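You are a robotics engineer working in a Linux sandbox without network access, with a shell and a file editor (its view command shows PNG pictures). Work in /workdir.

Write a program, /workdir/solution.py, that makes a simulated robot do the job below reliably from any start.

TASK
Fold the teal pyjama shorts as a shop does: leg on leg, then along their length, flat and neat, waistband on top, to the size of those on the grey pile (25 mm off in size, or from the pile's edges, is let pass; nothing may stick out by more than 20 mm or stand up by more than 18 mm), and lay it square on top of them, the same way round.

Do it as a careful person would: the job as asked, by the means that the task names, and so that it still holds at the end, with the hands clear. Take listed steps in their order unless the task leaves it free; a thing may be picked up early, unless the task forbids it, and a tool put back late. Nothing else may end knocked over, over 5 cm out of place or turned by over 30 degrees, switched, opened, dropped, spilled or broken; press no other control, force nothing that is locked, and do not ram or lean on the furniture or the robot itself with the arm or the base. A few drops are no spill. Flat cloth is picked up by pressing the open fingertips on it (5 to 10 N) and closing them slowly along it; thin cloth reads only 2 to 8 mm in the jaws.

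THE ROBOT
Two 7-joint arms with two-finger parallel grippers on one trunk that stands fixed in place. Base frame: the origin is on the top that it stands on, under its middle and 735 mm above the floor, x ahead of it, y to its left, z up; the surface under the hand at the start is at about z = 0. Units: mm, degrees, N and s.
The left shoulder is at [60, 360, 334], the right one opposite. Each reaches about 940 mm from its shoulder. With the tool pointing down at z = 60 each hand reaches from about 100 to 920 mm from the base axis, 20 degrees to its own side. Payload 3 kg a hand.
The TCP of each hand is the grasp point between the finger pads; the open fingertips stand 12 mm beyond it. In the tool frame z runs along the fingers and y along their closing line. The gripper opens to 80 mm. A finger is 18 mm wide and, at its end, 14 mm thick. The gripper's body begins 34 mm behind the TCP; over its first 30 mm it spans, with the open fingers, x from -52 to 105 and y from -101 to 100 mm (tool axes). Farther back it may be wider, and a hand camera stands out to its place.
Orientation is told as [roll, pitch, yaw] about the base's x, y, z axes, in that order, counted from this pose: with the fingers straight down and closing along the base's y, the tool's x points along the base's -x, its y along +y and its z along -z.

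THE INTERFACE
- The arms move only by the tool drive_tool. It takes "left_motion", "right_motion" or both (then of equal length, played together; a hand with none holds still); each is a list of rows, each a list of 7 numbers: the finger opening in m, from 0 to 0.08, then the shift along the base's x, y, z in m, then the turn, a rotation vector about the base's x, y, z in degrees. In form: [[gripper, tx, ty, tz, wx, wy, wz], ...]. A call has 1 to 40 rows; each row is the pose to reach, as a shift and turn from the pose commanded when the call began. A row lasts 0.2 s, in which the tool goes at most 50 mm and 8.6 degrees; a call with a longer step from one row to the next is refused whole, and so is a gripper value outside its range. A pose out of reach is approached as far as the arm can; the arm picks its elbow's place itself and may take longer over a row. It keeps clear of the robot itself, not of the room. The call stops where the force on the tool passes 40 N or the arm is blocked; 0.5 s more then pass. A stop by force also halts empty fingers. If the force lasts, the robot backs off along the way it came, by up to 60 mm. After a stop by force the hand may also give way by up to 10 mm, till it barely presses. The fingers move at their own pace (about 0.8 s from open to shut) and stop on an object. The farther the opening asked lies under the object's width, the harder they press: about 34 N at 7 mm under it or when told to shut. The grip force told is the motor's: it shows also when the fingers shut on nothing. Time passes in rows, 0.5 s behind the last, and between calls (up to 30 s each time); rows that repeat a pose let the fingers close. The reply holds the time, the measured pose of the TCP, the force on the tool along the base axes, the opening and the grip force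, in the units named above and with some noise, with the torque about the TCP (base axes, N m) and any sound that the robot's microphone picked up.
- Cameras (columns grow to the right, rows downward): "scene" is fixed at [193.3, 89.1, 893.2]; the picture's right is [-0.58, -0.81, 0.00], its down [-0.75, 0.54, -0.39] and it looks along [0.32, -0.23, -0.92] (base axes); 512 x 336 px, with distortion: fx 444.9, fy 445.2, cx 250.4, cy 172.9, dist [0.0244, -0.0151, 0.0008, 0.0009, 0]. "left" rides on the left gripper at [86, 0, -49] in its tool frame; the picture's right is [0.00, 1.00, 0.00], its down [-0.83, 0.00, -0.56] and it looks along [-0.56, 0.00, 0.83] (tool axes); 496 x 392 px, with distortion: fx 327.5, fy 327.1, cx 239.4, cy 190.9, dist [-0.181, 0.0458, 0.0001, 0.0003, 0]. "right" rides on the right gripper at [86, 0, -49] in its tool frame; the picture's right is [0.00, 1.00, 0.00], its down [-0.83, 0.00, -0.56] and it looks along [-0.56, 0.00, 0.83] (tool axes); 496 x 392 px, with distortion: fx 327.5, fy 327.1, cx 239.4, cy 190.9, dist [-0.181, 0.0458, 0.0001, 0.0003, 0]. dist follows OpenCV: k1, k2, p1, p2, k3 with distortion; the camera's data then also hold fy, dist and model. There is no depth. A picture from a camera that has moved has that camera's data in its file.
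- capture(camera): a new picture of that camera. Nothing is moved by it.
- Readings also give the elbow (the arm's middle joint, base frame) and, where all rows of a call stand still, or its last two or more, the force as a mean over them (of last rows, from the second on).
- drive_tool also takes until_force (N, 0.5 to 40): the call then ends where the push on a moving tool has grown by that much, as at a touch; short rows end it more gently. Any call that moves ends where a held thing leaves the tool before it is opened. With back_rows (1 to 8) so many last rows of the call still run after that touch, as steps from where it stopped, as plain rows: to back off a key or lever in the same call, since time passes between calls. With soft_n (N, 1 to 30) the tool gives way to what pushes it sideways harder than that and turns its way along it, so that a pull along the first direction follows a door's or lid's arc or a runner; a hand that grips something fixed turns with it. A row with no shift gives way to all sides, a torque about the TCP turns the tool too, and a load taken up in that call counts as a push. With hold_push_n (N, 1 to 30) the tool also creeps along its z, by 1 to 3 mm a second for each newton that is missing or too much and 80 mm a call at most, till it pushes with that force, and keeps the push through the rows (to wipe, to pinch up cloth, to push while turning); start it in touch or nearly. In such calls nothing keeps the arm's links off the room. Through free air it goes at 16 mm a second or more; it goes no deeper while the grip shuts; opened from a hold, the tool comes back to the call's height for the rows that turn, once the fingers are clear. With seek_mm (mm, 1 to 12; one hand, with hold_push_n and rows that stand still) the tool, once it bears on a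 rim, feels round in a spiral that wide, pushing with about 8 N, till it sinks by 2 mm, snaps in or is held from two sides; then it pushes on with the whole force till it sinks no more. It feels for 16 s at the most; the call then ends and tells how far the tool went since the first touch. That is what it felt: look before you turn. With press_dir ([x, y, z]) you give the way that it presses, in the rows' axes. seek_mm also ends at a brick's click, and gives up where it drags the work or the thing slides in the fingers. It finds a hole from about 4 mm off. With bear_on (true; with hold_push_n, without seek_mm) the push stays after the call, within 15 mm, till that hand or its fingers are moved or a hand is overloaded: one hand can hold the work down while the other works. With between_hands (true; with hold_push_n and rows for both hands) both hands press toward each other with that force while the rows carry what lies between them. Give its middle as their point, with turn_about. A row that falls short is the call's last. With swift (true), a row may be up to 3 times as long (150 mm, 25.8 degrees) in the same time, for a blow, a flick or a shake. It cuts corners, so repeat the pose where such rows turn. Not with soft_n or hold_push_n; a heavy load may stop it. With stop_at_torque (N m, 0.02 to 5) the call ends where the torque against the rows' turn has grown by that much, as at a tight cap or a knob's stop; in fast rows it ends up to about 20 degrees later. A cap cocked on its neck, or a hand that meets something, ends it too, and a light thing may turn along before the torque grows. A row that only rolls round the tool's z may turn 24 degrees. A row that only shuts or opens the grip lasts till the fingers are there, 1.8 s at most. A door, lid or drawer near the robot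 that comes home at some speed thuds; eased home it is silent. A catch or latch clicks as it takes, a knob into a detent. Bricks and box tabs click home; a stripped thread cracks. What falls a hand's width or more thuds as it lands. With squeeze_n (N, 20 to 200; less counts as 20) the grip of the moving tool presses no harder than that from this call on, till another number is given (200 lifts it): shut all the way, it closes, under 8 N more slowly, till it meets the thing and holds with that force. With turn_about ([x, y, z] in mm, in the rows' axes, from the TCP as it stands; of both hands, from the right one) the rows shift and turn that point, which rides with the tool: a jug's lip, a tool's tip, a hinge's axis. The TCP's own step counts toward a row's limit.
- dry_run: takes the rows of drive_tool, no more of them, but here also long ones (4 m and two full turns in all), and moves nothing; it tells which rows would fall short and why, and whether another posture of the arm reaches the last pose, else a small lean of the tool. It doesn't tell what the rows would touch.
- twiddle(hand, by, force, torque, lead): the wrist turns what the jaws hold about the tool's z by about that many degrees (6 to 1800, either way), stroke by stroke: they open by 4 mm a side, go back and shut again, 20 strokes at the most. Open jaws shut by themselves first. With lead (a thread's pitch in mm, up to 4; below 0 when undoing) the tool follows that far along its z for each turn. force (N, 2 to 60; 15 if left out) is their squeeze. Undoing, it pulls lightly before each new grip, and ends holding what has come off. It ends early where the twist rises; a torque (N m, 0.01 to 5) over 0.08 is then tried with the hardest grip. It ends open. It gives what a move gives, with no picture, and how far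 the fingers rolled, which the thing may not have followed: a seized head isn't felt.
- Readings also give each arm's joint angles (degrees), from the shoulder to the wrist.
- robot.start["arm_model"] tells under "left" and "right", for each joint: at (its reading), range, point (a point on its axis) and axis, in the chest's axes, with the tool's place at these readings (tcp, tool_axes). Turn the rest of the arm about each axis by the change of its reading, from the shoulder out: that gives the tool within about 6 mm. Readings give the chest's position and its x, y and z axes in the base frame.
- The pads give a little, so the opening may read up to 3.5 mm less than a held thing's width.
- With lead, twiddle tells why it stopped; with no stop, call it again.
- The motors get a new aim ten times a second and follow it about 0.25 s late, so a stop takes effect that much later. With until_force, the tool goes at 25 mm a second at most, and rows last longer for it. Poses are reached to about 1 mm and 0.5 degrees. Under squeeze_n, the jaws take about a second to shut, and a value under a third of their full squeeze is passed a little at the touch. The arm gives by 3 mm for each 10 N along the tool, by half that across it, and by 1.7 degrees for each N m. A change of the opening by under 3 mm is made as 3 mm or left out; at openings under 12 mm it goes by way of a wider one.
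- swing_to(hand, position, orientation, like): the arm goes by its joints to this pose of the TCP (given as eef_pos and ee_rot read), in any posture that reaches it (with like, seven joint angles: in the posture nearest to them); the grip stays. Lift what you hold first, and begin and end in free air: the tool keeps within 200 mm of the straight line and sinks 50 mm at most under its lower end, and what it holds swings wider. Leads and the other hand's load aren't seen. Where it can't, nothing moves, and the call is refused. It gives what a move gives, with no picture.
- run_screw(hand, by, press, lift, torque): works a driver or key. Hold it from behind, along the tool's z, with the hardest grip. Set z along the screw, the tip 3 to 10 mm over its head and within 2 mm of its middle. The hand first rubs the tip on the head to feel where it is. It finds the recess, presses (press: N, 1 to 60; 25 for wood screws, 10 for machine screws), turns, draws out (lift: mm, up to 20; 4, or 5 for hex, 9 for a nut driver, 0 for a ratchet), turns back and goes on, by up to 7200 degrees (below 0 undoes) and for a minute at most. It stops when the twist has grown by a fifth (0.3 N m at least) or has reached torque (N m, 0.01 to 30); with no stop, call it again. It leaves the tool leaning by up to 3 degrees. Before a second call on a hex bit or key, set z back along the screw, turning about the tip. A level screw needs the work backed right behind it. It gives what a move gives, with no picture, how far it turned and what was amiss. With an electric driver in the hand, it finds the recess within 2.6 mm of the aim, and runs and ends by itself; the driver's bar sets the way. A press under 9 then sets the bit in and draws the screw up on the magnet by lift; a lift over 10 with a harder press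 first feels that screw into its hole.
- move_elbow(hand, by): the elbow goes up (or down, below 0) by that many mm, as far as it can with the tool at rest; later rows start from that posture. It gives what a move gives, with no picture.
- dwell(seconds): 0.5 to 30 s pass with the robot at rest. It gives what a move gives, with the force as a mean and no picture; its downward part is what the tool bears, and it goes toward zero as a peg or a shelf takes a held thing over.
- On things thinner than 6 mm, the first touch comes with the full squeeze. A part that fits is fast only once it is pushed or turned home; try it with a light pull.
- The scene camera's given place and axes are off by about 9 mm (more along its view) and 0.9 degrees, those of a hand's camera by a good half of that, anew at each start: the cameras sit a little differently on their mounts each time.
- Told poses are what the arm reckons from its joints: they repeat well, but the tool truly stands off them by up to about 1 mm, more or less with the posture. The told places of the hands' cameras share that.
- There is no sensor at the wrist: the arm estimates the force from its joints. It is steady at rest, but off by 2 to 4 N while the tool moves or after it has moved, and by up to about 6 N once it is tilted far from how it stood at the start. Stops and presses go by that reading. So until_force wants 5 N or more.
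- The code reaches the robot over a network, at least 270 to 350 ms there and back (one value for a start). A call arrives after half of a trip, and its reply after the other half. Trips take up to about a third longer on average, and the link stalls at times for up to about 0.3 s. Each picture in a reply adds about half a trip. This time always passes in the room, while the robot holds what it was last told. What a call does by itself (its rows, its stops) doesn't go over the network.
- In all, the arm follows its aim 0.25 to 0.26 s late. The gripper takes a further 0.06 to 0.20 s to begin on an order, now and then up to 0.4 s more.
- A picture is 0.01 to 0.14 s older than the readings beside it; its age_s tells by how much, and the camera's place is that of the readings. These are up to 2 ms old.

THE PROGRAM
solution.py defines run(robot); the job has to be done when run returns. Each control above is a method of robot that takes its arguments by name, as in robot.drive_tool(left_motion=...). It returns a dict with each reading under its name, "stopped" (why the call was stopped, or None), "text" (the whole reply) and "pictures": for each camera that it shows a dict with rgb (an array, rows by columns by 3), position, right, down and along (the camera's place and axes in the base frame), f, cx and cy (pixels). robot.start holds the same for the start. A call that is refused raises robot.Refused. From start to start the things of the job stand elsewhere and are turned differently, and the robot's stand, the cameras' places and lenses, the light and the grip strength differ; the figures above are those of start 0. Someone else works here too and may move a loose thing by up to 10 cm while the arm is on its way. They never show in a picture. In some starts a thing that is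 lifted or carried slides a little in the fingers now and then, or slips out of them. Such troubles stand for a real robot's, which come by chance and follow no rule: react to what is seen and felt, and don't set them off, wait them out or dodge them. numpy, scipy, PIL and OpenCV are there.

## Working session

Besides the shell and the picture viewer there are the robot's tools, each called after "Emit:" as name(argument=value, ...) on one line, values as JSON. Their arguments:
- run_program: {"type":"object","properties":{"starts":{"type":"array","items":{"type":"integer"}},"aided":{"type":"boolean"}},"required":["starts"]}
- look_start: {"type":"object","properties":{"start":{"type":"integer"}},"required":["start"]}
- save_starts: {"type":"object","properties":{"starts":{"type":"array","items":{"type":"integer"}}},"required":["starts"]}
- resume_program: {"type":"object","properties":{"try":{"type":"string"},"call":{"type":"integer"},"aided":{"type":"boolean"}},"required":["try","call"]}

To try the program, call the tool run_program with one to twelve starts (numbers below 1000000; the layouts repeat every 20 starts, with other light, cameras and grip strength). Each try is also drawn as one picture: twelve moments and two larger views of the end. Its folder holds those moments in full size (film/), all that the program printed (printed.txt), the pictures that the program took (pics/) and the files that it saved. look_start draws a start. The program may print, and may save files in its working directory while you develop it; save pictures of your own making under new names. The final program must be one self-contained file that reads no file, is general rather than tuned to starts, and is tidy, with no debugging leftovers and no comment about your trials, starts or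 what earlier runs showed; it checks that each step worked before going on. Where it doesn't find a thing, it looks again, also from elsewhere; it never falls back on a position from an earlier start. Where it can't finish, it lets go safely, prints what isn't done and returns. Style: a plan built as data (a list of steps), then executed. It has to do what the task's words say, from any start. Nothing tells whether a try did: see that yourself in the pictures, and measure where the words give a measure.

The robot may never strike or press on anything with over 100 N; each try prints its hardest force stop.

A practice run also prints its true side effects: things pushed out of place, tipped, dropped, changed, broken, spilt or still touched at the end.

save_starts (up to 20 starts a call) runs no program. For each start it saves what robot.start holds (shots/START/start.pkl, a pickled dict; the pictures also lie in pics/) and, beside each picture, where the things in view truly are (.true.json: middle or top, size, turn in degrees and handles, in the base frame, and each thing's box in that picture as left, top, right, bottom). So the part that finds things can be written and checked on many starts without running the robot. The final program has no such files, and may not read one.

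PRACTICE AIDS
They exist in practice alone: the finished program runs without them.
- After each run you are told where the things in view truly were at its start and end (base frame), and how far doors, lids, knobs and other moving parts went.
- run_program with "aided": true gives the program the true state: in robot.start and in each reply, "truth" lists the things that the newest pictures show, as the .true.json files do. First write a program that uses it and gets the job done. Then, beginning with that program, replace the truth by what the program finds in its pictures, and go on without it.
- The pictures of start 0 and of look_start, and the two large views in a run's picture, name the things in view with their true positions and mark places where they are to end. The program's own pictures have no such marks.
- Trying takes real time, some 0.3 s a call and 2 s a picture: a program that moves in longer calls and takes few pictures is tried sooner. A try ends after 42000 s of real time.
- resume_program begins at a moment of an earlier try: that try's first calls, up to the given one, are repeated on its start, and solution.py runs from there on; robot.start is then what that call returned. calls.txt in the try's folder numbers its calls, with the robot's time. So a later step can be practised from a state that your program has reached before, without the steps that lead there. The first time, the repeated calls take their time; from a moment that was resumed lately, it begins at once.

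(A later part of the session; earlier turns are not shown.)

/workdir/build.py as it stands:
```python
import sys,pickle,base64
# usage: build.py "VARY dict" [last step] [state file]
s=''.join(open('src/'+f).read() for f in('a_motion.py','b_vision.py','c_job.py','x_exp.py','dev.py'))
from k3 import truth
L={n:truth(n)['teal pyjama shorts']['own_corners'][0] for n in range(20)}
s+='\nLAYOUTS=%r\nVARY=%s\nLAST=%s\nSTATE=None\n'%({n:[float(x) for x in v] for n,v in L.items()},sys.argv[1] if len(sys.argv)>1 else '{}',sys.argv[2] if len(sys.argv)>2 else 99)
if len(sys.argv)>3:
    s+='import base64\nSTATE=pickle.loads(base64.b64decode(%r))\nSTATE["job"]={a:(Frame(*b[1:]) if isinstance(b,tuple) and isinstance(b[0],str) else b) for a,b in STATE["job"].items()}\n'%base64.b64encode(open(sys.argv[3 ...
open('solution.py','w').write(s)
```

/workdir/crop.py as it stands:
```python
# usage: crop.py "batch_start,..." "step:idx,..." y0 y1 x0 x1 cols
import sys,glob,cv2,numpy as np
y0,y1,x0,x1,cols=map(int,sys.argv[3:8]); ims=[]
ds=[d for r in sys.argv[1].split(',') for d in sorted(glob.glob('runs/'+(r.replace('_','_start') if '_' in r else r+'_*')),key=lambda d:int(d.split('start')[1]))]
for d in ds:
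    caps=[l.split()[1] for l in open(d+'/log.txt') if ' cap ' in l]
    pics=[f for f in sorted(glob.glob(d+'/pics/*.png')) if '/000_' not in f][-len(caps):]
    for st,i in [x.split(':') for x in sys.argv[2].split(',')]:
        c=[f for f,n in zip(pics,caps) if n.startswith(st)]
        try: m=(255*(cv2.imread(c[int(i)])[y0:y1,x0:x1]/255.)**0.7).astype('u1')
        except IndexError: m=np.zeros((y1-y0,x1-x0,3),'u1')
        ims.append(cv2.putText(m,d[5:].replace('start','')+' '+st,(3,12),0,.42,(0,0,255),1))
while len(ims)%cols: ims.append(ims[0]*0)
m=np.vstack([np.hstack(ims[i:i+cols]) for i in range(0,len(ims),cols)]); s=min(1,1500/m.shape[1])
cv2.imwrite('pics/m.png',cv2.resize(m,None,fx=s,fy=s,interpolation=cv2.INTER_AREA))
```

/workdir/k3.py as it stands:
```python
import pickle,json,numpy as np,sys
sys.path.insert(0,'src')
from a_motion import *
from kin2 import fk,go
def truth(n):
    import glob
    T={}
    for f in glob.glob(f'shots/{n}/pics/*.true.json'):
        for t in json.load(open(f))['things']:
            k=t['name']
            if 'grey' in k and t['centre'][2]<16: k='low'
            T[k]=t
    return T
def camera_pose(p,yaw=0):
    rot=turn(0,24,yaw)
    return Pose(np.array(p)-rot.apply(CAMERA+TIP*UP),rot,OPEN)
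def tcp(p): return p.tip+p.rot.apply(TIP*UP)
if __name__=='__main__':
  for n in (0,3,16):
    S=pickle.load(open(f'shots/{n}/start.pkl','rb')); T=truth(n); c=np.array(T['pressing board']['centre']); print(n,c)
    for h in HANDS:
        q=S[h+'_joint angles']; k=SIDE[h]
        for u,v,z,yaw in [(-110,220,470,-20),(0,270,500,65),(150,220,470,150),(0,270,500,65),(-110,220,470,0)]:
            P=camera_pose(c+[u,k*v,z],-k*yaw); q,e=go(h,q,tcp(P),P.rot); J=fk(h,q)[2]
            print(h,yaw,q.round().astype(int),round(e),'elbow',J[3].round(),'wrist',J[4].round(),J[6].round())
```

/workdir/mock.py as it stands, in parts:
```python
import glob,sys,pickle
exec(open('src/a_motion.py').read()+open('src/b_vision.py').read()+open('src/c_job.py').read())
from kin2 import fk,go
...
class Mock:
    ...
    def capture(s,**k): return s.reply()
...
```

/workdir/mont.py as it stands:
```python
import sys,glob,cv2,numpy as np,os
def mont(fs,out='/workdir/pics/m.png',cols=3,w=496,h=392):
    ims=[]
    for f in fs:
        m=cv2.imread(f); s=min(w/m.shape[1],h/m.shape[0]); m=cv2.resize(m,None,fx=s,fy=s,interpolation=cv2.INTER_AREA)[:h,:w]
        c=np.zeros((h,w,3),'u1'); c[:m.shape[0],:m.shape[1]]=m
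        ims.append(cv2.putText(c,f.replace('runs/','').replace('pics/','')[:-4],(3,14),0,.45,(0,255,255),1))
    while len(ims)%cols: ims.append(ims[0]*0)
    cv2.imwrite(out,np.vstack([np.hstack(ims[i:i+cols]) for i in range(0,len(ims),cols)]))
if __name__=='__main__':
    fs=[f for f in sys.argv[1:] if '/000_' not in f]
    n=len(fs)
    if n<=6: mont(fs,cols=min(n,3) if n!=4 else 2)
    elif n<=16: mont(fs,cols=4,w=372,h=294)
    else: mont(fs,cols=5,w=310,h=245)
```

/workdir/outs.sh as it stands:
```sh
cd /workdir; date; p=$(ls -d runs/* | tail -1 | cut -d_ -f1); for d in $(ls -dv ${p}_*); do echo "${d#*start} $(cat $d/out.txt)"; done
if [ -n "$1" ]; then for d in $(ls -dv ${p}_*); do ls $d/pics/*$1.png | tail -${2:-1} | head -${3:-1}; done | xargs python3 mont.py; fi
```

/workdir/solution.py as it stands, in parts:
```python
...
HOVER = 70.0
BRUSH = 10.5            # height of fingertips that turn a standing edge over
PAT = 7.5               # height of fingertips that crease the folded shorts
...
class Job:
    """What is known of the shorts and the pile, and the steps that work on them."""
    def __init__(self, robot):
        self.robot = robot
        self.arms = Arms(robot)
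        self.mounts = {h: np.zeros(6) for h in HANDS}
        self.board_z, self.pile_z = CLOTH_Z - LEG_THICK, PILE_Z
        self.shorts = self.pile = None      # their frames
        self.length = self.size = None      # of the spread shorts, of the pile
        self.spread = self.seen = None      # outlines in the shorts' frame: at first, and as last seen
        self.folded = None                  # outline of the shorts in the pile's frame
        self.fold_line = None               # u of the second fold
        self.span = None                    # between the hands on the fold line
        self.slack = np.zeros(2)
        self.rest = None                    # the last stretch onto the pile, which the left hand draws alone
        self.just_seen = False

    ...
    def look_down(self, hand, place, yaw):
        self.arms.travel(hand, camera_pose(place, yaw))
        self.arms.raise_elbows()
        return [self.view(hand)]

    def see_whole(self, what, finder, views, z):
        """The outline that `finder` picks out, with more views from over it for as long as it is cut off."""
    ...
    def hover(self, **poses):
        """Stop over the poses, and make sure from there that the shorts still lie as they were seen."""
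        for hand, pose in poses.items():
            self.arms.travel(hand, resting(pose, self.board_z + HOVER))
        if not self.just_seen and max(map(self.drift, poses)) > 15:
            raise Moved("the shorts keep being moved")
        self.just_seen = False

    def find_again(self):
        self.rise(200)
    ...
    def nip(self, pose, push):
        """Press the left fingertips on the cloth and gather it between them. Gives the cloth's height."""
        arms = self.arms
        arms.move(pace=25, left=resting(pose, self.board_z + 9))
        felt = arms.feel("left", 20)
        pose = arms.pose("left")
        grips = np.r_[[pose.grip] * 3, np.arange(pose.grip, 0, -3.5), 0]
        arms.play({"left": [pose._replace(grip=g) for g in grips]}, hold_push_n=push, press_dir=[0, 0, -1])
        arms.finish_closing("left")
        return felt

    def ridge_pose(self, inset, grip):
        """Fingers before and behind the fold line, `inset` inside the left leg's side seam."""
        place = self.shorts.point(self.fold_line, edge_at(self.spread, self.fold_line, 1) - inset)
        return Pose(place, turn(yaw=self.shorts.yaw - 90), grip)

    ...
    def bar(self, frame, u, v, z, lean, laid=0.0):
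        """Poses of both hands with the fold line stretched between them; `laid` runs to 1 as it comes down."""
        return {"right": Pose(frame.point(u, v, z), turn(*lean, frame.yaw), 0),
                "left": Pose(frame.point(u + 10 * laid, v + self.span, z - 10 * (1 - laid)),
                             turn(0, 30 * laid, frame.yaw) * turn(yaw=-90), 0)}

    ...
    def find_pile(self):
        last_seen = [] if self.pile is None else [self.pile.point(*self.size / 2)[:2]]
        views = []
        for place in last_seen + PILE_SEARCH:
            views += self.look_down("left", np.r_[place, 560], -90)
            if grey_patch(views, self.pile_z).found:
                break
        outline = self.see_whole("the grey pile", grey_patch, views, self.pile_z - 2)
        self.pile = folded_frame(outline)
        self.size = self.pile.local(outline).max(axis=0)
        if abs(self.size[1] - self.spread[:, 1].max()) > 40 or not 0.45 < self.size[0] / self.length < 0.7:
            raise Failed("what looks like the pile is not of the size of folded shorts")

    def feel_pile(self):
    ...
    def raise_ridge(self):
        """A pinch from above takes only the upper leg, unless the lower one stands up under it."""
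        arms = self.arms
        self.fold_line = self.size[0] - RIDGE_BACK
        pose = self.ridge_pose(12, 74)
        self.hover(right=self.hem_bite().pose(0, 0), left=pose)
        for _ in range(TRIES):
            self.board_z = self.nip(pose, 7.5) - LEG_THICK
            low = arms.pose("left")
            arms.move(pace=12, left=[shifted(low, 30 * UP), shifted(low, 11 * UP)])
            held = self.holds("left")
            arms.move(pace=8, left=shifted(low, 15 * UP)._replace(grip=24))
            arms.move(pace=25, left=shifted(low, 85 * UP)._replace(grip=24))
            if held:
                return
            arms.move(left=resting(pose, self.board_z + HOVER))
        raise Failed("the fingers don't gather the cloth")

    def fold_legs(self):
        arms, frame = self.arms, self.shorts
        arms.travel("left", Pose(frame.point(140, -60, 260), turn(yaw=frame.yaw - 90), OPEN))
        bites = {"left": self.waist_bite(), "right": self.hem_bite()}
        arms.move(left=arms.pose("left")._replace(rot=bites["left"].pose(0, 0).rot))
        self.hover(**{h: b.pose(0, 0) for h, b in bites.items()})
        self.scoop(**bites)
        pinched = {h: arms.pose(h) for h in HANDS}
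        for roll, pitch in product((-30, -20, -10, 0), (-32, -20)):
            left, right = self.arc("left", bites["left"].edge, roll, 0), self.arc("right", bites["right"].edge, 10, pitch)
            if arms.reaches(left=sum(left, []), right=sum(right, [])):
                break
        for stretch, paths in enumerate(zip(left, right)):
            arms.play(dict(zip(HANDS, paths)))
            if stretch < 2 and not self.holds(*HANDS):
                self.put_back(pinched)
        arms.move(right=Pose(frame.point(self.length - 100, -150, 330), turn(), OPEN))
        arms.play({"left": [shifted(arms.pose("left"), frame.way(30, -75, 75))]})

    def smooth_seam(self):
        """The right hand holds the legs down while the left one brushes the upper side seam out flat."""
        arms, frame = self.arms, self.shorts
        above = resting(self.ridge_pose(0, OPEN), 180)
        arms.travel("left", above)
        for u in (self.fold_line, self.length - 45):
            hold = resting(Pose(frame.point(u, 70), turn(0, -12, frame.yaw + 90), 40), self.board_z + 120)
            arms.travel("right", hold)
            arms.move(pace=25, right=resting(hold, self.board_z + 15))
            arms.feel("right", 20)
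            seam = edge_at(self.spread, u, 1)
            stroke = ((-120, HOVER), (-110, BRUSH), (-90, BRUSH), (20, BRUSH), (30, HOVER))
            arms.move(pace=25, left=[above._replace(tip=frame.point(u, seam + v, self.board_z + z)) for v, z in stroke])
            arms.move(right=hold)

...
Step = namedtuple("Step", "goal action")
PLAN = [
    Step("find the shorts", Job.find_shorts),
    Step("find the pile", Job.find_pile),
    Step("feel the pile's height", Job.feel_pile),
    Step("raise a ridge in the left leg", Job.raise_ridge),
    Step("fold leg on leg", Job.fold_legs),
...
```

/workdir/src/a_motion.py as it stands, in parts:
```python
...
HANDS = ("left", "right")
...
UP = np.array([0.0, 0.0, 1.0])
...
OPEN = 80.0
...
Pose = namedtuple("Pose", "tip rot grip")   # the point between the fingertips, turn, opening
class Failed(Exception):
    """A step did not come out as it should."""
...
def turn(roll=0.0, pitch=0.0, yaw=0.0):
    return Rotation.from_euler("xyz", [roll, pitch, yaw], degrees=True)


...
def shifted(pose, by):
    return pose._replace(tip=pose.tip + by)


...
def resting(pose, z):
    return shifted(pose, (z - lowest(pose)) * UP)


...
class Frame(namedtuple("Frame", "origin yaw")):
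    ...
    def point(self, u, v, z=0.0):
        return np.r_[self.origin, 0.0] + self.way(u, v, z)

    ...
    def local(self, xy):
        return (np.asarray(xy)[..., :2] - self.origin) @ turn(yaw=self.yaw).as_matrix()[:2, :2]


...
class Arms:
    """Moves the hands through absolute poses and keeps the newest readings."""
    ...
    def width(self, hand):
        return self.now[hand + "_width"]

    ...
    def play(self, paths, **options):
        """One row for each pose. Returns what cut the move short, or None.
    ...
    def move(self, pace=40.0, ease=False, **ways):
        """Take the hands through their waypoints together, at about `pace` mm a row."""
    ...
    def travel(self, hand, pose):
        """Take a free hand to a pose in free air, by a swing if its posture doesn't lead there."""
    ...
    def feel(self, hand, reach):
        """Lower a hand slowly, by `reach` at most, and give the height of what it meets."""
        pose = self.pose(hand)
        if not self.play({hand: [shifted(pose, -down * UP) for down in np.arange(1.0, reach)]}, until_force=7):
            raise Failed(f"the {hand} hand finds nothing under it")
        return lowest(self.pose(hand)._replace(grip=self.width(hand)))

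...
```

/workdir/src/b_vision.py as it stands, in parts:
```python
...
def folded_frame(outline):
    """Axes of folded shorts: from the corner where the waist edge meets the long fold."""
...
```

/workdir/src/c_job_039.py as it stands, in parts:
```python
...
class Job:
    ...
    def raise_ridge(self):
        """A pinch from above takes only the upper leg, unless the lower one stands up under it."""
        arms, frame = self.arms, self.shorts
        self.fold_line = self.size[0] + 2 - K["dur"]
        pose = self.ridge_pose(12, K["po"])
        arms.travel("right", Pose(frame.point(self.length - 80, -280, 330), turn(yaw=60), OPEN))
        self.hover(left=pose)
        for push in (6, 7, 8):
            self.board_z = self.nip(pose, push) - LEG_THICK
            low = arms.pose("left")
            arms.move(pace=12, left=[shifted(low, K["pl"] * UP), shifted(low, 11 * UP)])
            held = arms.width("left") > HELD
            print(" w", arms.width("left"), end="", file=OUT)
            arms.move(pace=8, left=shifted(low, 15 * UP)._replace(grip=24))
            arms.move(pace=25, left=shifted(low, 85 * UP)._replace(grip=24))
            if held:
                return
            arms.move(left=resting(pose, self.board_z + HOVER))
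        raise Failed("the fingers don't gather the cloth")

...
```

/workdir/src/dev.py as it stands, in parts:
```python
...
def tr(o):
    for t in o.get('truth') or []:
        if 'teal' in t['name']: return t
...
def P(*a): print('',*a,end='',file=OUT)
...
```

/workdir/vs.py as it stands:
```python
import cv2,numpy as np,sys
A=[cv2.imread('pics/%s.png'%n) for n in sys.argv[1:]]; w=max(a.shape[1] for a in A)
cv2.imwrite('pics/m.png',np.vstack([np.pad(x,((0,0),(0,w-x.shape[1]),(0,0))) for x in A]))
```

```bash
cd /workdir && cp src/c_job.py src/c_job_040.py && python3 - <<'E'
s=open('src/c_job.py').read()
def rep(a,b):
    global s
    assert s.count(a)==1,a
    s=s.replace(a,b)
rep('''        outline = self.see_whole("the grey pile", grey_patch, views, self.pile_z - 2)
        self.pile = folded_frame(outline)
        self.size = self.pile.local(outline).max(axis=0)
        if abs(self.size[1] - self.spread[:, 1].max()) > 40 or not 0.45 < self.size[0] / self.length < 0.7:
            raise Failed("what looks like the pile is not of the size of folded shorts")
''','''        for yaw in (-45, 0, -70, -20):
            outline = self.see_whole("the grey pile", grey_patch, views, self.pile_z - 2)
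            self.pile = folded_frame(outline)
            before, self.size = self.size, self.pile.local(outline).max(axis=0)
            if np.abs(self.size - before).max() < 6 and abs(self.size[1] - self.spread[:, 1].max()) < 40:
                return
            views = self.look_down("left", self.pile.point(*self.size / 2, 560), yaw)
        raise Failed("no two looks at the pile agree on the size of folded shorts")
''')
rep('''        self.length = self.size = None      # of the spread shorts, of the pile
''','''        self.length = None                  # of the spread shorts
        self.size = np.zeros(2)             # of the pile
''')
rep('''        arms.travel("left", Pose(frame.point(140, -60, 260), turn(yaw=frame.yaw - 90), OPEN))
''','''        arms.travel("right", Pose(frame.point(self.length - 80, -280, 330), turn(yaw=60), OPEN))
        arms.travel("left", Pose(frame.point(140, -60, 260), turn(yaw=frame.yaw - 90), OPEN))
''')
rep('''        self.hover(**{h: b.pose(0, 0) for h, b in bites.items()})
''','''        arms.move(**{h: b.pose(0, self.board_z + HOVER) for h, b in bites.items()})
        self.check_unmoved(*HANDS)
''')
rep('''        """Stop over the poses, and make sure from there that the shorts still lie as they were seen."""
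        for hand, pose in poses.items():
            self.arms.travel(hand, resting(pose, self.board_z + HOVER))
        if not self.just_seen and max(map(self.drift, poses)) > 15:
''','''        for hand, pose in poses.items():
            self.arms.travel(hand, resting(pose, self.board_z + HOVER))
        self.check_unmoved(*poses)

    def check_unmoved(self, *hands):
        if not self.just_seen and max(map(self.drift, hands)) > 15:
''')
rep('''            arms.move(pace=25, right=resting(hold, self.board_z + 15))
            arms.feel("right", 20)
''','''            arms.move(pace=25, right=resting(hold, self.board_z + 8))
            arms.play({"right": [arms.pose("right")] * 5}, hold_push_n=PIN, press_dir=[0, 0, -1], bear_on=True)
''')
rep('''        grips = np.r_[[pose.grip] * 3, np.arange(pose.grip, 0, -3.5), 0]
''','''        grips = np.r_[[pose.grip] * 3, np.linspace(pose.grip, SNUG, int((pose.grip - SNUG) / 3.4) + 1)]
''')
rep("pose = self.ridge_pose(12, 74)","pose = self.ridge_pose(12, RO)")
rep("self.nip(pose, 7.5)","self.nip(pose, RP)")
rep("[shifted(low, 30 * UP), shifted(low, 11 * UP)]","[shifted(low, RL * UP), shifted(low, (6+RL/6) * UP)]")
rep("shifted(low, 15 * UP)._replace(grip=24)","shifted(low, (10+RL/6) * UP)._replace(grip=24)")
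rep("BRUSH = 10.5 ","PIN=12;SNUG=9;RO=80;RP=8;RL=30;TWICE=0\nBRUSH = 11.0 ")
open('src/c_job.py','w').write(s)
open('src/x_exp.py','w').write('''
_rr=Job.raise_ridge
def slack(j):
    j.robot.capture(camera='left'); c=j.shorts.local(j.robot.truth['own_corners']); c0=j.shorts.local(tr(j.robot.start)['own_corners'])
    P('sl %.0f+%.0f/%.0f'%(c0[1,0]-c[1,0],c[2,0]-c0[2,0],j.robot.truth['top_z']))
def raise_ridge(j):
    _rr(j); slack(j)
    if TWICE: z=j.board_z; _rr(j); slack(j); j.board_z=z
PLAN[3]=Step('r',raise_ridge)
_mv=Arms.move
def mv(a,pace=40.0,ease=False,**w):
    _mv(a,pace,ease,**w)
    if pace==15 and len(w)==2: a.robot.capture(camera='left'); P('w',a.width('left'))
Arms.move=mv
_lift=Job.lift
def lift(j):
    u,v=j.shorts.local(j.arms.pose('right').tip)
    j.arms.move(pace=15,**j.bar(j.shorts,u,v,j.board_z+120,(8,0)))
    _lift(j)
PLAN[9]=Step('l',lift)
''')
E
python3 build.py "{0:{},4:{},10:{},16:{},1:dict(TWICE=1),3:dict(TWICE=1),6:dict(TWICE=1),18:dict(TWICE=1),11:dict(RL=55),5:dict(RL=55),7:dict(RP=10),19:dict(RP=10)}"; python3 mock.py "[0]" | tail -5
```

```text
draw_home       | l err 0 ey 392 lim j2 35 j6 76 | r err 0 ey 290 lim j2 22 j6 4
check_laid      | l err 0 ey 374 lim j2 50 j6 100
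pat_edges       | l err 0 ey 363 lim j4 11 j6 13
check_flat      | l err 0 ey 468 lim j4 13 j6 26 | r err 0 ey 290 lim j6 48 j6 15
check_square    | l err 0 ey 461 lim j4 20 j6 52
```

Emit:
run_program(starts=[60,64,70,76,61,63,66,78,71,65,67,79], aided=true)

```text
start 60: the program ran to its end; ended at 299 s after 187 calls; force stops 0; side effects: none; picture: runs/041_start60/film.png
truly, at the start (base frame, mm): teal pyjama shorts middle [464.0, -69.0, 10.0], its own corners (two of the hem, then the upper outer ends) [[696.0, -391.0, 13.0], [708.0, 244.0, 13.0], [227.0, 135.0, 14.0], [219.0, -258.0, 18.0]], the middle of its top edge [222.0, -64.0, 9.0], 100% lying open; pressing board middle [462.0, -69.0, 4.0], turned 89.0 degrees; folded grey shorts middle [507.0, 490.0, 24.0], turned 97.0 degrees; folded grey shorts middle [514.0, 488.0, 8.0], turned 95.0 degrees
truly, at the end (base frame, mm): teal pyjama shorts middle [523.0, 479.0, 40.0], its own corners (two of the hem, then the upper outer ends) [[447.0, 647.0, 32.0], [428.0, 649.0, 36.0], [369.0, 513.0, 34.0], [377.0, 500.0, 48.0]], the middle of its top edge [403.0, 317.0, 36.0], 32% lying open; pressing board middle [462.0, -69.0, 4.0], turned 89.0 degrees; folded grey shorts middle [509.0, 491.0, 24.0], turned 97.0 degrees; folded grey shorts middle [514.0, 488.0, 8.0], turned 95.0 degrees
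The highest place stands up by 9 mm.
Off the pile's near, right, far and left edge: 3, -1, 4, 11 mm. Off its length and width: 1, 12 mm.

start 64: the program ran to its end; ended at 372 s after 232 calls; force stops 0; side effects: none; picture: runs/041_start64/film.png
truly, at the start (base frame, mm): teal pyjama shorts middle [428.0, -50.0, 10.0], its own corners (two of the hem, then the upper outer ends) [[658.0, -372.0, 13.0], [673.0, 262.0, 13.0], [191.0, 154.0, 14.0], [182.0, -239.0, 18.0]], the middle of its top edge [186.0, -44.0, 9.0], 100% lying open; pressing board middle [426.0, -50.0, 4.0], turned 89.0 degrees; folded grey shorts middle [517.0, 492.0, 24.0], turned 89.0 degrees; folded grey shorts middle [526.0, 491.0, 8.0], turned 86.0 degrees
truly, at the end (base frame, mm): teal pyjama shorts middle [536.0, 479.0, 40.0], its own corners (two of the hem, then the upper outer ends) [[518.0, 641.0, 33.0], [468.0, 651.0, 43.0], [374.0, 542.0, 35.0], [386.0, 527.0, 46.0]], the middle of its top edge [374.0, 344.0, 37.0], 34% lying open; folded grey shorts middle [517.0, 492.0, 24.0], turned 89.0 degrees; folded grey shorts middle [526.0, 491.0, 8.0], turned 86.0 degrees; pressing board middle [426.0, -50.0, 4.0], turned 89.0 degrees
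The highest place stands up by 19 mm.

start 70: the program ran to its end; ended at 320 s after 191 calls; force stops 0; side effects: none; picture: runs/041_start70/film.png
truly, at the start (base frame, mm): teal pyjama shorts middle [469.0, -49.0, 10.0], its own corners (two of the hem, then the upper outer ends) [[707.0, -367.0, 13.0], [708.0, 268.0, 13.0], [228.0, 150.0, 14.0], [228.0, -243.0, 18.0]], the middle of its top edge [227.0, -48.0, 9.0], 100% lying open; folded grey shorts middle [504.0, 504.0, 24.0], turned 101.0 degrees; folded grey shorts middle [510.0, 500.0, 8.0], turned 98.0 degrees; pressing board middle [467.0, -49.0, 4.0], turned 90.0 degrees
truly, at the end (base frame, mm): teal pyjama shorts middle [522.0, 492.0, 41.0], its own corners (two of the hem, then the upper outer ends) [[436.0, 640.0, 34.0], [412.0, 649.0, 32.0], [366.0, 522.0, 35.0], [372.0, 504.0, 50.0]], the middle of its top edge [409.0, 328.0, 36.0], 32% lying open; pressing board middle [467.0, -49.0, 4.0], turned 90.0 degrees; folded grey shorts middle [504.0, 504.0, 24.0], turned 101.0 degrees; folded grey shorts middle [510.0, 500.0, 8.0], turned 98.0 degrees
The highest place stands up by 10 mm.
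Off the pile's near, right, far and left edge: 6, 2, 5, 2 mm. Off its length and width: -0, -0 mm.

start 76: the program ran to its end; ended at 327 s after 190 calls; force stops 0; side effects: none; picture: runs/041_start76/film.png
truly, at the start (base frame, mm): teal pyjama shorts middle [453.0, -169.0, 10.0], its own corners (two of the hem, then the upper outer ends) [[705.0, -476.0, 13.0], [677.0, 158.0, 13.0], [203.0, 18.0, 14.0], [221.0, -375.0, 18.0]], the middle of its top edge [212.0, -180.0, 9.0], 100% lying open; pressing board middle [451.0, -169.0, 4.0], turned 93.0 degrees
truly, at the end (base frame, mm): teal pyjama shorts middle [484.0, 388.0, 40.0], its own corners (two of the hem, then the upper outer ends) [[438.0, 544.0, 39.0], [413.0, 558.0, 38.0], [333.0, 464.0, 35.0], [335.0, 443.0, 48.0]], the middle of its top edge [321.0, 265.0, 36.0], 32% lying open; pressing board middle [451.0, -169.0, 4.0], turned 93.0 degrees; folded grey shorts middle [456.0, 402.0, 24.0], turned 86.0 degrees; folded grey shorts middle [464.0, 397.0, 8.0], turned 83.0 degrees
The highest place stands up by -2 mm.
Off the pile's near, right, far and left edge: 7, 6, 19, -3 mm. Off its length and width: 13, -9 mm.

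start 61: the program ran to its end; ended at 392 s after 245 calls; force stops 0; side effects: none; picture: runs/041_start61/film.png
truly, at the start (base frame, mm): teal pyjama shorts middle [448.0, -98.0, 10.0], its own corners (two of the hem, then the upper outer ends) [[686.0, -416.0, 13.0], [686.0, 219.0, 13.0], [207.0, 101.0, 14.0], [207.0, -293.0, 18.0]], the middle of its top edge [206.0, -98.0, 9.0], 100% lying open; pressing board middle [446.0, -98.0, 4.0], turned 90.0 degrees; folded grey shorts middle [482.0, 442.0, 24.0], turned 85.0 degrees; folded grey shorts middle [489.0, 436.0, 8.0], turned 82.0 degrees
truly, at the end (base frame, mm): teal pyjama shorts middle [516.0, 434.0, 41.0], its own corners (two of the hem, then the upper outer ends) [[472.0, 604.0, 28.0], [466.0, 613.0, 46.0], [384.0, 526.0, 37.0], [367.0, 486.0, 57.0]], the middle of its top edge [350.0, 330.0, 34.0], 31% lying open; pressing board middle [446.0, -98.0, 4.0], turned 90.0 degrees; folded grey shorts middle [482.0, 442.0, 24.0], turned 85.0 degrees; folded grey shorts middle [489.0, 436.0, 8.0], turned 82.0 degrees
The highest place stands up by 11 mm.
Off the pile's near, right, far and left edge: 11, 17, 16, 18 mm. Off its length and width: 5, 1 mm.

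start 63: the program ran to its end; ended at 341 s after 202 calls; force stops 0; side effects: none; picture: runs/041_start63/film.png
truly, at the start (base frame, mm): teal pyjama shorts middle [416.0, -34.0, 10.0], its own corners (two of the hem, then the upper outer ends) [[656.0, -350.0, 13.0], [652.0, 284.0, 13.0], [173.0, 163.0, 14.0], [176.0, -231.0, 18.0]], the middle of its top edge [174.0, -36.0, 9.0], 100% lying open; pressing board middle [414.0, -34.0, 4.0], turned 90.0 degrees; folded grey shorts middle [467.0, 507.0, 24.0], turned 98.0 degrees; folded grey shorts middle [473.0, 504.0, 8.0], turned 96.0 degrees
truly, at the end (base frame, mm): teal pyjama shorts middle [489.0, 503.0, 41.0], its own corners (two of the hem, then the upper outer ends) [[398.0, 647.0, 34.0], [402.0, 672.0, 34.0], [342.0, 557.0, 36.0], [341.0, 537.0, 47.0]], the middle of its top edge [353.0, 359.0, 35.0], 31% lying open; pressing board middle [414.0, -34.0, 4.0], turned 90.0 degrees; folded grey shorts middle [467.0, 507.0, 24.0], turned 98.0 degrees; folded grey shorts middle [473.0, 504.0, 8.0], turned 96.0 degrees
The highest place stands up by 8 mm.
Off the pile's near, right, far and left edge: 3, 18, 9, 16 mm. Off its length and width: 6, -2 mm.

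start 66: the program ran to its end; ended at 336 s after 202 calls; force stops 0; side effects: none; picture: runs/041_start66/film.png
truly, at the start (base frame, mm): teal pyjama shorts middle [462.0, -20.0, 10.0], its own corners (two of the hem, then the upper outer ends) [[700.0, -337.0, 13.0], [700.0, 297.0, 13.0], [220.0, 178.0, 14.0], [221.0, -215.0, 18.0]], the middle of its top edge [220.0, -20.0, 9.0], 100% lying open; pressing board middle [460.0, -20.0, 4.0], turned 90.0 degrees; folded grey shorts middle [496.0, 523.0, 24.0], turned 89.0 degrees; folded grey shorts middle [504.0, 523.0, 8.0], turned 87.0 degrees
truly, at the end (base frame, mm): teal pyjama shorts middle [519.0, 515.0, 41.0], its own corners (two of the hem, then the upper outer ends) [[455.0, 682.0, 33.0], [475.0, 698.0, 31.0], [372.0, 584.0, 34.0], [373.0, 562.0, 48.0]], the middle of its top edge [365.0, 385.0, 35.0], 31% lying open; pressing board middle [460.0, -20.0, 4.0], turned 90.0 degrees; folded grey shorts middle [496.0, 523.0, 24.0], turned 89.0 degrees; folded grey shorts middle [504.0, 523.0, 8.0], turned 87.0 degrees
The highest place stands up by 7 mm.
Off the pile's near, right, far and left edge: 6, 11, 8, 15 mm. Off its length and width: 2, 4 mm.

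start 78: the program ran to its end; ended at 338 s after 197 calls; force stops 1, the hardest at 40 N; side effects: none; picture: runs/041_start78/film.png
truly, at the start (base frame, mm): teal pyjama shorts middle [448.0, -61.0, 10.0], its own corners (two of the hem, then the upper outer ends) [[668.0, -391.0, 13.0], [704.0, 243.0, 13.0], [218.0, 151.0, 14.0], [197.0, -242.0, 18.0]], the middle of its top edge [207.0, -47.0, 9.0], 100% lying open; pressing board middle [446.0, -61.0, 4.0], turned 87.0 degrees; folded grey shorts middle [448.0, 497.0, 24.0], turned 95.0 degrees; folded grey shorts middle [455.0, 496.0, 8.0], turned 92.0 degrees
truly, at the end (base frame, mm): teal pyjama shorts middle [477.0, 498.0, 41.0], its own corners (two of the hem, then the upper outer ends) [[414.0, 652.0, 29.0], [398.0, 671.0, 44.0], [333.0, 557.0, 34.0], [324.0, 526.0, 49.0]], the middle of its top edge [340.0, 358.0, 34.0], 31% lying open; pressing board middle [446.0, -61.0, 4.0], turned 87.0 degrees; folded grey shorts middle [448.0, 497.0, 24.0], turned 95.0 degrees; folded grey shorts middle [455.0, 496.0, 8.0], turned 92.0 degrees
The highest place stands up by 12 mm.
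Off the pile's near, right, far and left edge: 11, 19, 14, 26 mm. Off its length and width: 3, 7 mm.

start 71: the program ran to its end; ended at 312 s after 186 calls; force stops 1, the hardest at 51 N; side effects: none; picture: runs/041_start71/film.png
truly, at the start (base frame, mm): teal pyjama shorts middle [463.0, -47.0, 10.0], its own corners (two of the hem, then the upper outer ends) [[711.0, -357.0, 13.0], [691.0, 277.0, 13.0], [215.0, 144.0, 14.0], [228.0, -250.0, 18.0]], the middle of its top edge [221.0, -55.0, 9.0], 100% lying open; folded grey shorts middle [517.0, 510.0, 24.0], turned 87.0 degrees; pressing board middle [461.0, -47.0, 4.0], turned 92.0 degrees; folded grey shorts middle [525.0, 507.0, 8.0], turned 84.0 degrees
truly, at the end (base frame, mm): teal pyjama shorts middle [533.0, 505.0, 41.0], its own corners (two of the hem, then the upper outer ends) [[482.0, 655.0, 34.0], [482.0, 688.0, 15.0], [398.0, 587.0, 33.0], [387.0, 560.0, 48.0]], the middle of its top edge [377.0, 389.0, 33.0], 31% lying open; pressing board middle [461.0, -47.0, 4.0], turned 92.0 degrees; folded grey shorts middle [517.0, 510.0, 24.0], turned 87.0 degrees; folded grey shorts middle [525.0, 507.0, 8.0], turned 84.0 degrees
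The highest place stands up by 8 mm.
Off the pile's near, right, far and left edge: 2, 17, 5, 16 mm. Off its length and width: 3, -1 mm.

start 65: the program ran to its end; ended at 345 s after 212 calls; force stops 1, the hardest at 53 N; side effects: none; picture: runs/041_start65/film.png
truly, at the start (base frame, mm): teal pyjama shorts middle [468.0, -31.0, 10.0], its own corners (two of the hem, then the upper outer ends) [[708.0, -347.0, 13.0], [704.0, 287.0, 13.0], [226.0, 166.0, 14.0], [228.0, -227.0, 18.0]], the middle of its top edge [226.0, -32.0, 9.0], 100% lying open; pressing board middle [466.0, -31.0, 4.0], turned 90.0 degrees; folded grey shorts middle [514.0, 519.0, 24.0], turned 94.0 degrees; folded grey shorts middle [521.0, 519.0, 8.0], turned 92.0 degrees
truly, at the end (base frame, mm): teal pyjama shorts middle [536.0, 507.0, 41.0], its own corners (two of the hem, then the upper outer ends) [[459.0, 661.0, 33.0], [452.0, 663.0, 45.0], [373.0, 544.0, 37.0], [384.0, 548.0, 53.0]], the middle of its top edge [401.0, 355.0, 45.0], 31% lying open; pressing board middle [466.0, -31.0, 4.0], turned 90.0 degrees; folded grey shorts middle [514.0, 519.0, 24.0], turned 94.0 degrees; folded grey shorts middle [521.0, 519.0, 8.0], turned 92.0 degrees
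The highest place stands up by 10 mm.
Off the pile's near, right, far and left edge: 0, 4, 9, -4 mm. Off its length and width: 9, -8 mm.

start 67: the program ran to its end; ended at 307 s after 187 calls; force stops 1, the hardest at 49 N; side effects: none; picture: runs/041_start67/film.png
truly, at the start (base frame, mm): teal pyjama shorts middle [422.0, -32.0, 10.0], its own corners (two of the hem, then the upper outer ends) [[659.0, -350.0, 13.0], [662.0, 285.0, 13.0], [182.0, 168.0, 14.0], [181.0, -226.0, 18.0]], the middle of its top edge [181.0, -31.0, 9.0], 100% lying open; folded grey shorts middle [493.0, 493.0, 24.0], turned 91.0 degrees; pressing board middle [421.0, -32.0, 4.0], turned 90.0 degrees; folded grey shorts middle [501.0, 496.0, 8.0], turned 89.0 degrees
truly, at the end (base frame, mm): teal pyjama shorts middle [518.0, 476.0, 40.0], its own corners (two of the hem, then the upper outer ends) [[452.0, 632.0, 33.0], [416.0, 635.0, 32.0], [370.0, 537.0, 36.0], [362.0, 513.0, 47.0]], the middle of its top edge [378.0, 337.0, 34.0], 32% lying open; pressing board middle [421.0, -32.0, 4.0], turned 90.0 degrees; folded grey shorts middle [493.0, 493.0, 24.0], turned 91.0 degrees; folded grey shorts middle [501.0, 496.0, 8.0], turned 89.0 degrees
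The highest place stands up by 5 mm.
Off the pile's near, right, far and left edge: 5, -2, 20, -9 mm. Off its length and width: 15, -7 mm.

start 79: the program ran to its end; ended at 304 s after 181 calls; force stops 1, the hardest at 55 N; side effects: none; picture: runs/041_start79/film.png
truly, at the start (base frame, mm): teal pyjama shorts middle [446.0, -43.0, 10.0], its own corners (two of the hem, then the upper outer ends) [[691.0, -355.0, 13.0], [677.0, 279.0, 13.0], [201.0, 150.0, 14.0], [210.0, -243.0, 18.0]], the middle of its top edge [205.0, -48.0, 9.0], 100% lying open; pressing board middle [444.0, -43.0, 4.0], turned 91.0 degrees; folded grey shorts middle [465.0, 494.0, 24.0], turned 84.0 degrees; folded grey shorts middle [472.0, 488.0, 8.0], turned 82.0 degrees
truly, at the end (base frame, mm): teal pyjama shorts middle [481.0, 478.0, 41.0], its own corners (two of the hem, then the upper outer ends) [[446.0, 644.0, 34.0], [398.0, 651.0, 35.0], [336.0, 550.0, 36.0], [340.0, 532.0, 49.0]], the middle of its top edge [323.0, 351.0, 37.0], 33% lying open; pressing board middle [444.0, -43.0, 4.0], turned 91.0 degrees; folded grey shorts middle [465.0, 494.0, 24.0], turned 84.0 degrees; folded grey shorts middle [472.0, 488.0, 8.0], turned 82.0 degrees
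The highest place stands up by 5 mm.
Off the pile's near, right, far and left edge: 4, -2, 16, 1 mm. Off its length and width: 12, 3 mm.
```

```bash
cd /workdir && bash outs.sh
```

```text
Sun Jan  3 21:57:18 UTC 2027
60 {} nip 8.3 sl 30+7/32 sc 8.7 7.5 half 76 456,315 443,325 6,202 -9,176 a0.48
  sc 12.2 nip 6.6 w 6.0 take 94 6.0 12.1 w 6.0 D40 peak 56 u262/57 box 3,-1 280,322 c 94,322 75,326 2,198 8,184 n 14,-1
61 {'TWICE': 1} nip 2.8 sl 18+18/34 nip 4.4 sl 54+30/46 hv10 sc 2.5 2.2 half 94 455,316 424,331 30,213 -5,167 a0.47
  sc 7.3 nip 9.8 w 7.4 take 112 7.4 3.7 w 7.4 D0 peak 66 u185/66 peak 60 u186/61 peak 59 u189/60 box 11,17 293,329 c 111,319 105,328 32,232 20,191 n 20,34
63 {'TWICE': 1} nip 2.5 sl 32+9/37 nip 4.0 sl 63+31/54 sc 2.5 4.5 half 92 453,316 414,336 29,211 -3,170 a0.47
  sc 10.0 nip 5.5 w 5.5 take 110 5.5 3.8 w 5.5 D32 peak 55 u260/58 box 3,18 285,327 c 88,309 95,333 21,227 17,207 n 6,29
64 {} nip 2.0 sl 32+1/30 sc 8.3 2.6 half 76 452,301 445,324 -2,201 -10,176 a0.48
  sc 3.9 nip 4.9 w 4.8 nip 7.0 w 6.8 take 101 6.8 3.9 w 6.8 D8 peak 62 u247/60 peak 60 u245/60 peak 67 u263/57 EXC check_flat 231 Failed('part of the shorts still stands up') [938, 833, 820]
65 {'RL': 55}  STOP 29 raise_ridge 9 (left hand): the force on the tool  nip 2.8 sl 41+9/40 sc 8.6 2.4 half 77 449,340 434,332 7,206 -10,185 a0.48
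  sc 5.6 nip 9.8 w 7.0 take 95 7.0 5.2 w 7.0 D56 peak 62 u187/64 peak 59 u173/61 box 0,4 285,308 c 89,304 82,307 -3,192 8,196 n 15,2
66 {'TWICE': 1} nip 2.4 sl 32+7/32 nip 3.9 sl 67+17/48 sc 8.2 1.9 half 92 456,315 412,337 16,206 -6,170 a0.48
  sc 3.9 nip 8.2 w 7.9 take 110 7.9 3.9 w 7.8 D32 peak 54 u262/57 box 6,11 284,328 c 93,317 112,333 12,216 14,194 n 10,17
67 {'RP': 10}  STOP 29 raise_ridge 4 (left hand): the force on the tool  nip 2.8 sl 19+19/37 sc 8.5 3.0 half 79 454,317 452,320 18,206 -10,175 a0.48
  sc 4.1 nip 6.4 w 6.4 take 97 6.4 3.9 w 6.4 D16 peak 52 u103/54 box 5,-2 295,298 c 97,297 61,300 15,202 6,178 n 21,2
70 {} nip 3.4 sl 30+10/36 sc 8.6 3.8 half 77 450,320 443,324 8,204 -13,176 a0.48
  hv11 sc 4.6 nip 5.4 w 5.3 take 96 5.3 4.4 w 5.3 D56 peak 58 u265/62 box 6,2 282,314 c 95,307 73,320 5,204 8,185 n 13,5
71 {'RL': 55}  STOP 30 raise_ridge 3 (left hand): the force on the tool  nip 2.5 sl 42+10/42 sc 7.8 1.8 half 76 457,305 436,331 9,205 -7,165 a0.49
  sc 3.5 nip 8.5 w 6.9 take 94 6.9 3.2 w 6.9 D32 peak 57 u252/61 box 2,17 281,326 c 94,302 92,335 15,228 6,200 n 7,29
76 {} nip 8.8 sl 31+9/31 sc 7.0 6.8 half 83 459,311 443,326 6,203 -6,178 a0.48
  sc 4.0 nip 8.8 w 7.2 take 101 7.2 3.8 w 7.2 D0 peak 46 u182/52 box 7,6 296,308 c 108,298 81,310 10,209 14,189 n 16,10
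78 {'TWICE': 1} nip 7.3 sl 33+11/35 nip 7.9 sl 63+29/48 sc 2.7 2.3 half 90 459,311 416,334 28,210 -4,169 a0.47
  sc 11.3  STOP 103 take_fold_line 3 (right hand): the force on the tool nip 10.7 w 9.4 take 108 9.4 7.5 w 9.2 D0 peak 59 u261/62 box 11,19 291,336 c 116,316 102,336 28,227 17,197 n 21,28 EXC check_square 196 Failed("the shorts don't match the pile's edges") [938, 833, 827]
79 {'RP': 10}  STOP 29 raise_ridge 19 (left hand): the force on the tool nip 2.4 sl 19+7/28 sc 8.8 2.4 half 76 457,310 457,322 7,204 -11,176 a0.48
  sc 3.8 nip 6.6 w 5.9 take 94 5.9 3.8 w 5.9 D0 peak 52 u101/57 box 4,-2 293,311 c 101,308 53,309 3,201 9,184 n 14,2
```

```bash
cd /workdir; ls runs/041_start60/pics | wc -l; Z=0.62 python3 top.py check_half 0; cp pics/m.png pics/m1.png; Z=0.64 python3 top.py check_ -1;  python3 vs.py m1 m
```

```text
52
```

View /workdir/pics/m.png

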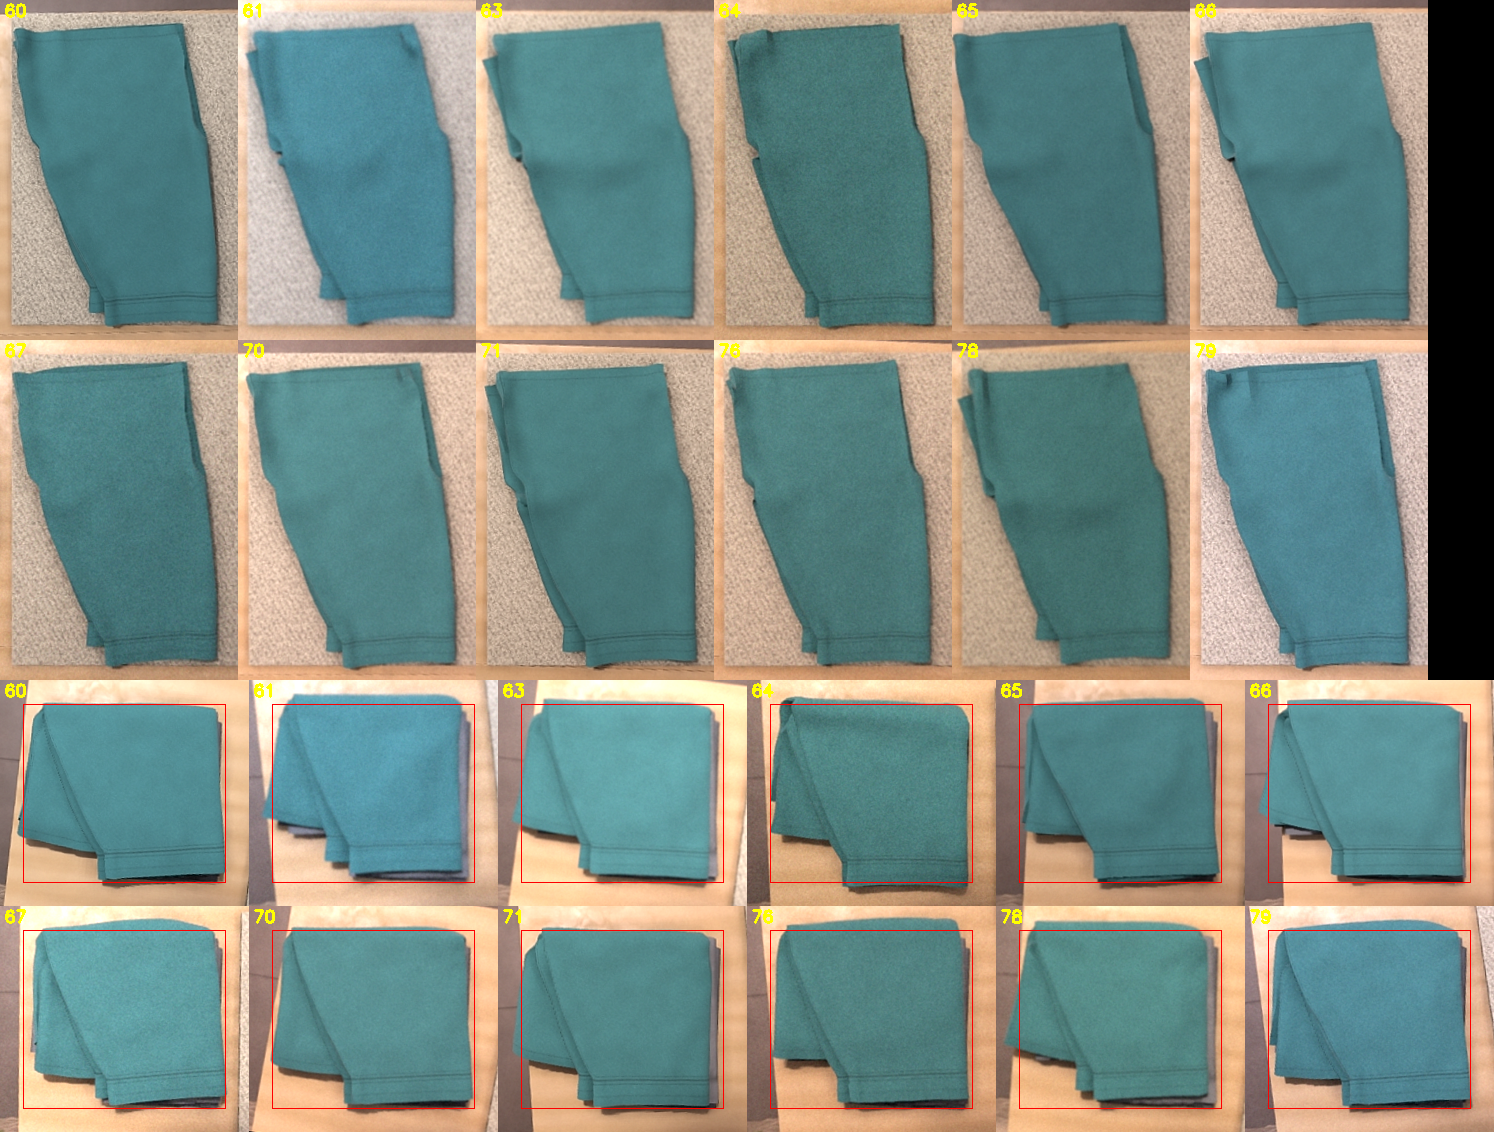

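```bash
cd /workdir && python3 crop.py 041_60,041_63,041_64,041_70,041_76,041_79 "take:2,lift:0" 0 392 0 496 6
```

```text
(no output)
```

View /workdir/pics/m.png

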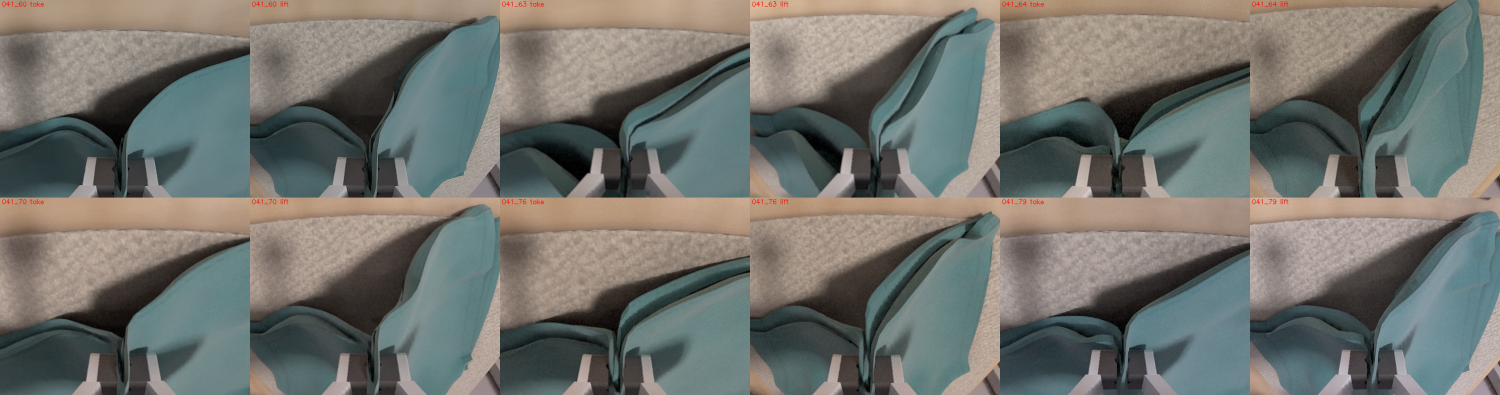

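```bash
cd /workdir && for s in 65 67 71 79 60 70; do grep -E "^(2[89]|3[01]) raise" runs/041_start$s/log.txt | sed -E 's/\(left hand\): the force on the tool//; s/\| r .*//; s/_ridge drive_tool//;s/changed by as much[^|]*//' | cut -c1-150; done; grep -E "^10[1-4] take" runs/041_start78/log.txt | sed -E 's/\| l [^|]*//' | cut -c1-190; sed -n 29p runs/041_start65/calls.txt | cut -c1-300
```

```text
28 raise t 46.3 stopped in row 11  | l 485 239 22.6 r 0 -0 -90 f -2 -1 0 w 80.0 e 313 
29 raise t 49.8 stopped in row 9  passed its limit at 53 N (the readings | l 485 239 22.4 r 0 -0 -90 f -1 -2 5 w 61.2 e 313 
30 raise t 53.8 stopped in row 12 (left hand): the held thing left the tool; the commanded pose is now the | l 487 239 23.1 r 0 -0 -90 f -1 -2 2 w 14.
31 raise t 56.7  | l 485 239 22.6 r 0 -0 -90 f 0 -2 4 w 2.8 e 314 
28 raise t 42.0 stopped in row 10  | l 441 240 22.2 r 0 0 -90 f 1 -2 1 w 80.0 e 310 
29 raise t 43.6 stopped in row 4  passed its limit at 49 N (the readings | l 441 240 23.7 r 0 0 -90 f 0 -0 1 w 80.0 e 310 
30 raise t 49.9  | l 442 239 21.7 r 0 -0 -90 f -0 -2 6 w 2.8 e 311 
31 raise t 51.7  | l 441 240 31.3 r -0 -0 -90 f -1 -1 -0 w 2.8 e 314 
28 raise t 45.1 stopped in row 12  | l 473 226 22.1 r -0 -0 -88 f -1 0 1 w 80.0 e 309 
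29 raise t 51.2  | l 474 225 21.6 r 0 -0 -88 f -0 -0 11 w 9.2 e 308 
30 raise t 53.2 stopped in row 3  passed its limit at 51 N (the readings | l 474 224 22.3 r 0 -0 -88 f -2 -0 7 w 2.5 e 308 
31 raise t 55.6  | l 473 225 36.6 r 0 -0 -88 f -2 0 0 w 2.5 e 313 
28 raise t 43.7 stopped in row 10  | l 458 228 22.4 r -0 0 -88 f -0 1 3 w 80.1 e 291 
29 raise t 49.0 stopped in row 19  passed its limit at 55 N (the reading | l 459 228 21.7 r -0 0 -88 f -1 0 4 w 26.6 e 291 
30 raise t 56.3  | l 459 228 21.7 r 0 -0 -88 f -0 0 4 w 2.4 e 291 
31 raise t 58.9  | l 460 227 31.2 r 0 -0 -88 f -1 1 0 w 2.4 e 294 
28 raise t 42.0 stopped in row 11  | l 488 204 22.0 r 0 0 -91 f -1 -2 4 w 80.1 e 287 
29 raise t 47.9  | l 490 203 21.9 r 0 -0 -91 f 3 -2 8 w 11.9 e 288 
30 raise t 49.5  | l 491 202 21.7 r 0 -0 -91 f 2 -2 10 w 8.3 e 287 
31 raise t 51.3  | l 489 204 29.4 r -0 0 -91 f -2 -2 7 w 3.1 e 290 
28 raise t 45.0 stopped in row 12  | l 490 224 22.0 r 0 -0 -90 f -2 1 3 w 79.9 e 307 
29 raise t 49.8 stopped in row 16 (left hand): the held thing left the tool; the commanded pose is now the | l 490 223 21.9 r 0 -0 -90 f 1 0 3 w 35.3 
30 raise t 52.3  | l 492 223 21.7 r 0 -1 -90 f -2 1 12 w 9.8 e 308 
31 raise t 58.7  | l 494 223 23.2 r 1 -0 -90 f 6 1 11 w 3.4 e 307 
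101 take_fold_line drive_tool t 180.4 stopped in row 7 (right hand): the force on the tool changed by as much as was asked; the  | r 446 -50 25.1 r 7 0 -3 f 0 -3 -1 w 45.8 e -250
102 take_fold_line drive_tool t 184.1  | r 449 -29 24.6 r 15 0 -3 f 1 -1 3 w 11.3 e -269
103 take_fold_line drive_tool t 186.3 stopped in row 3 (right hand): the force on the tool passed its limit at 40 N (the reading | r 449 -29 24.9 r 15 0 -3 f 1 -1 2 w 11.3 e -270
104 take_fold_line drive_tool t 188.6 stopped in row 8 (left hand): the force on the tool changed by as much as was asked; the c | r 449 -29 25.3 r 15 0 -3 f 1 -1 1 w 11.3 e -270
29 49.8 s drive_tool
```

```bash
cd /workdir && python3 crop.py 041 "check_flat:-1" 150 270 40 460 3
```

```text
(no output)
```

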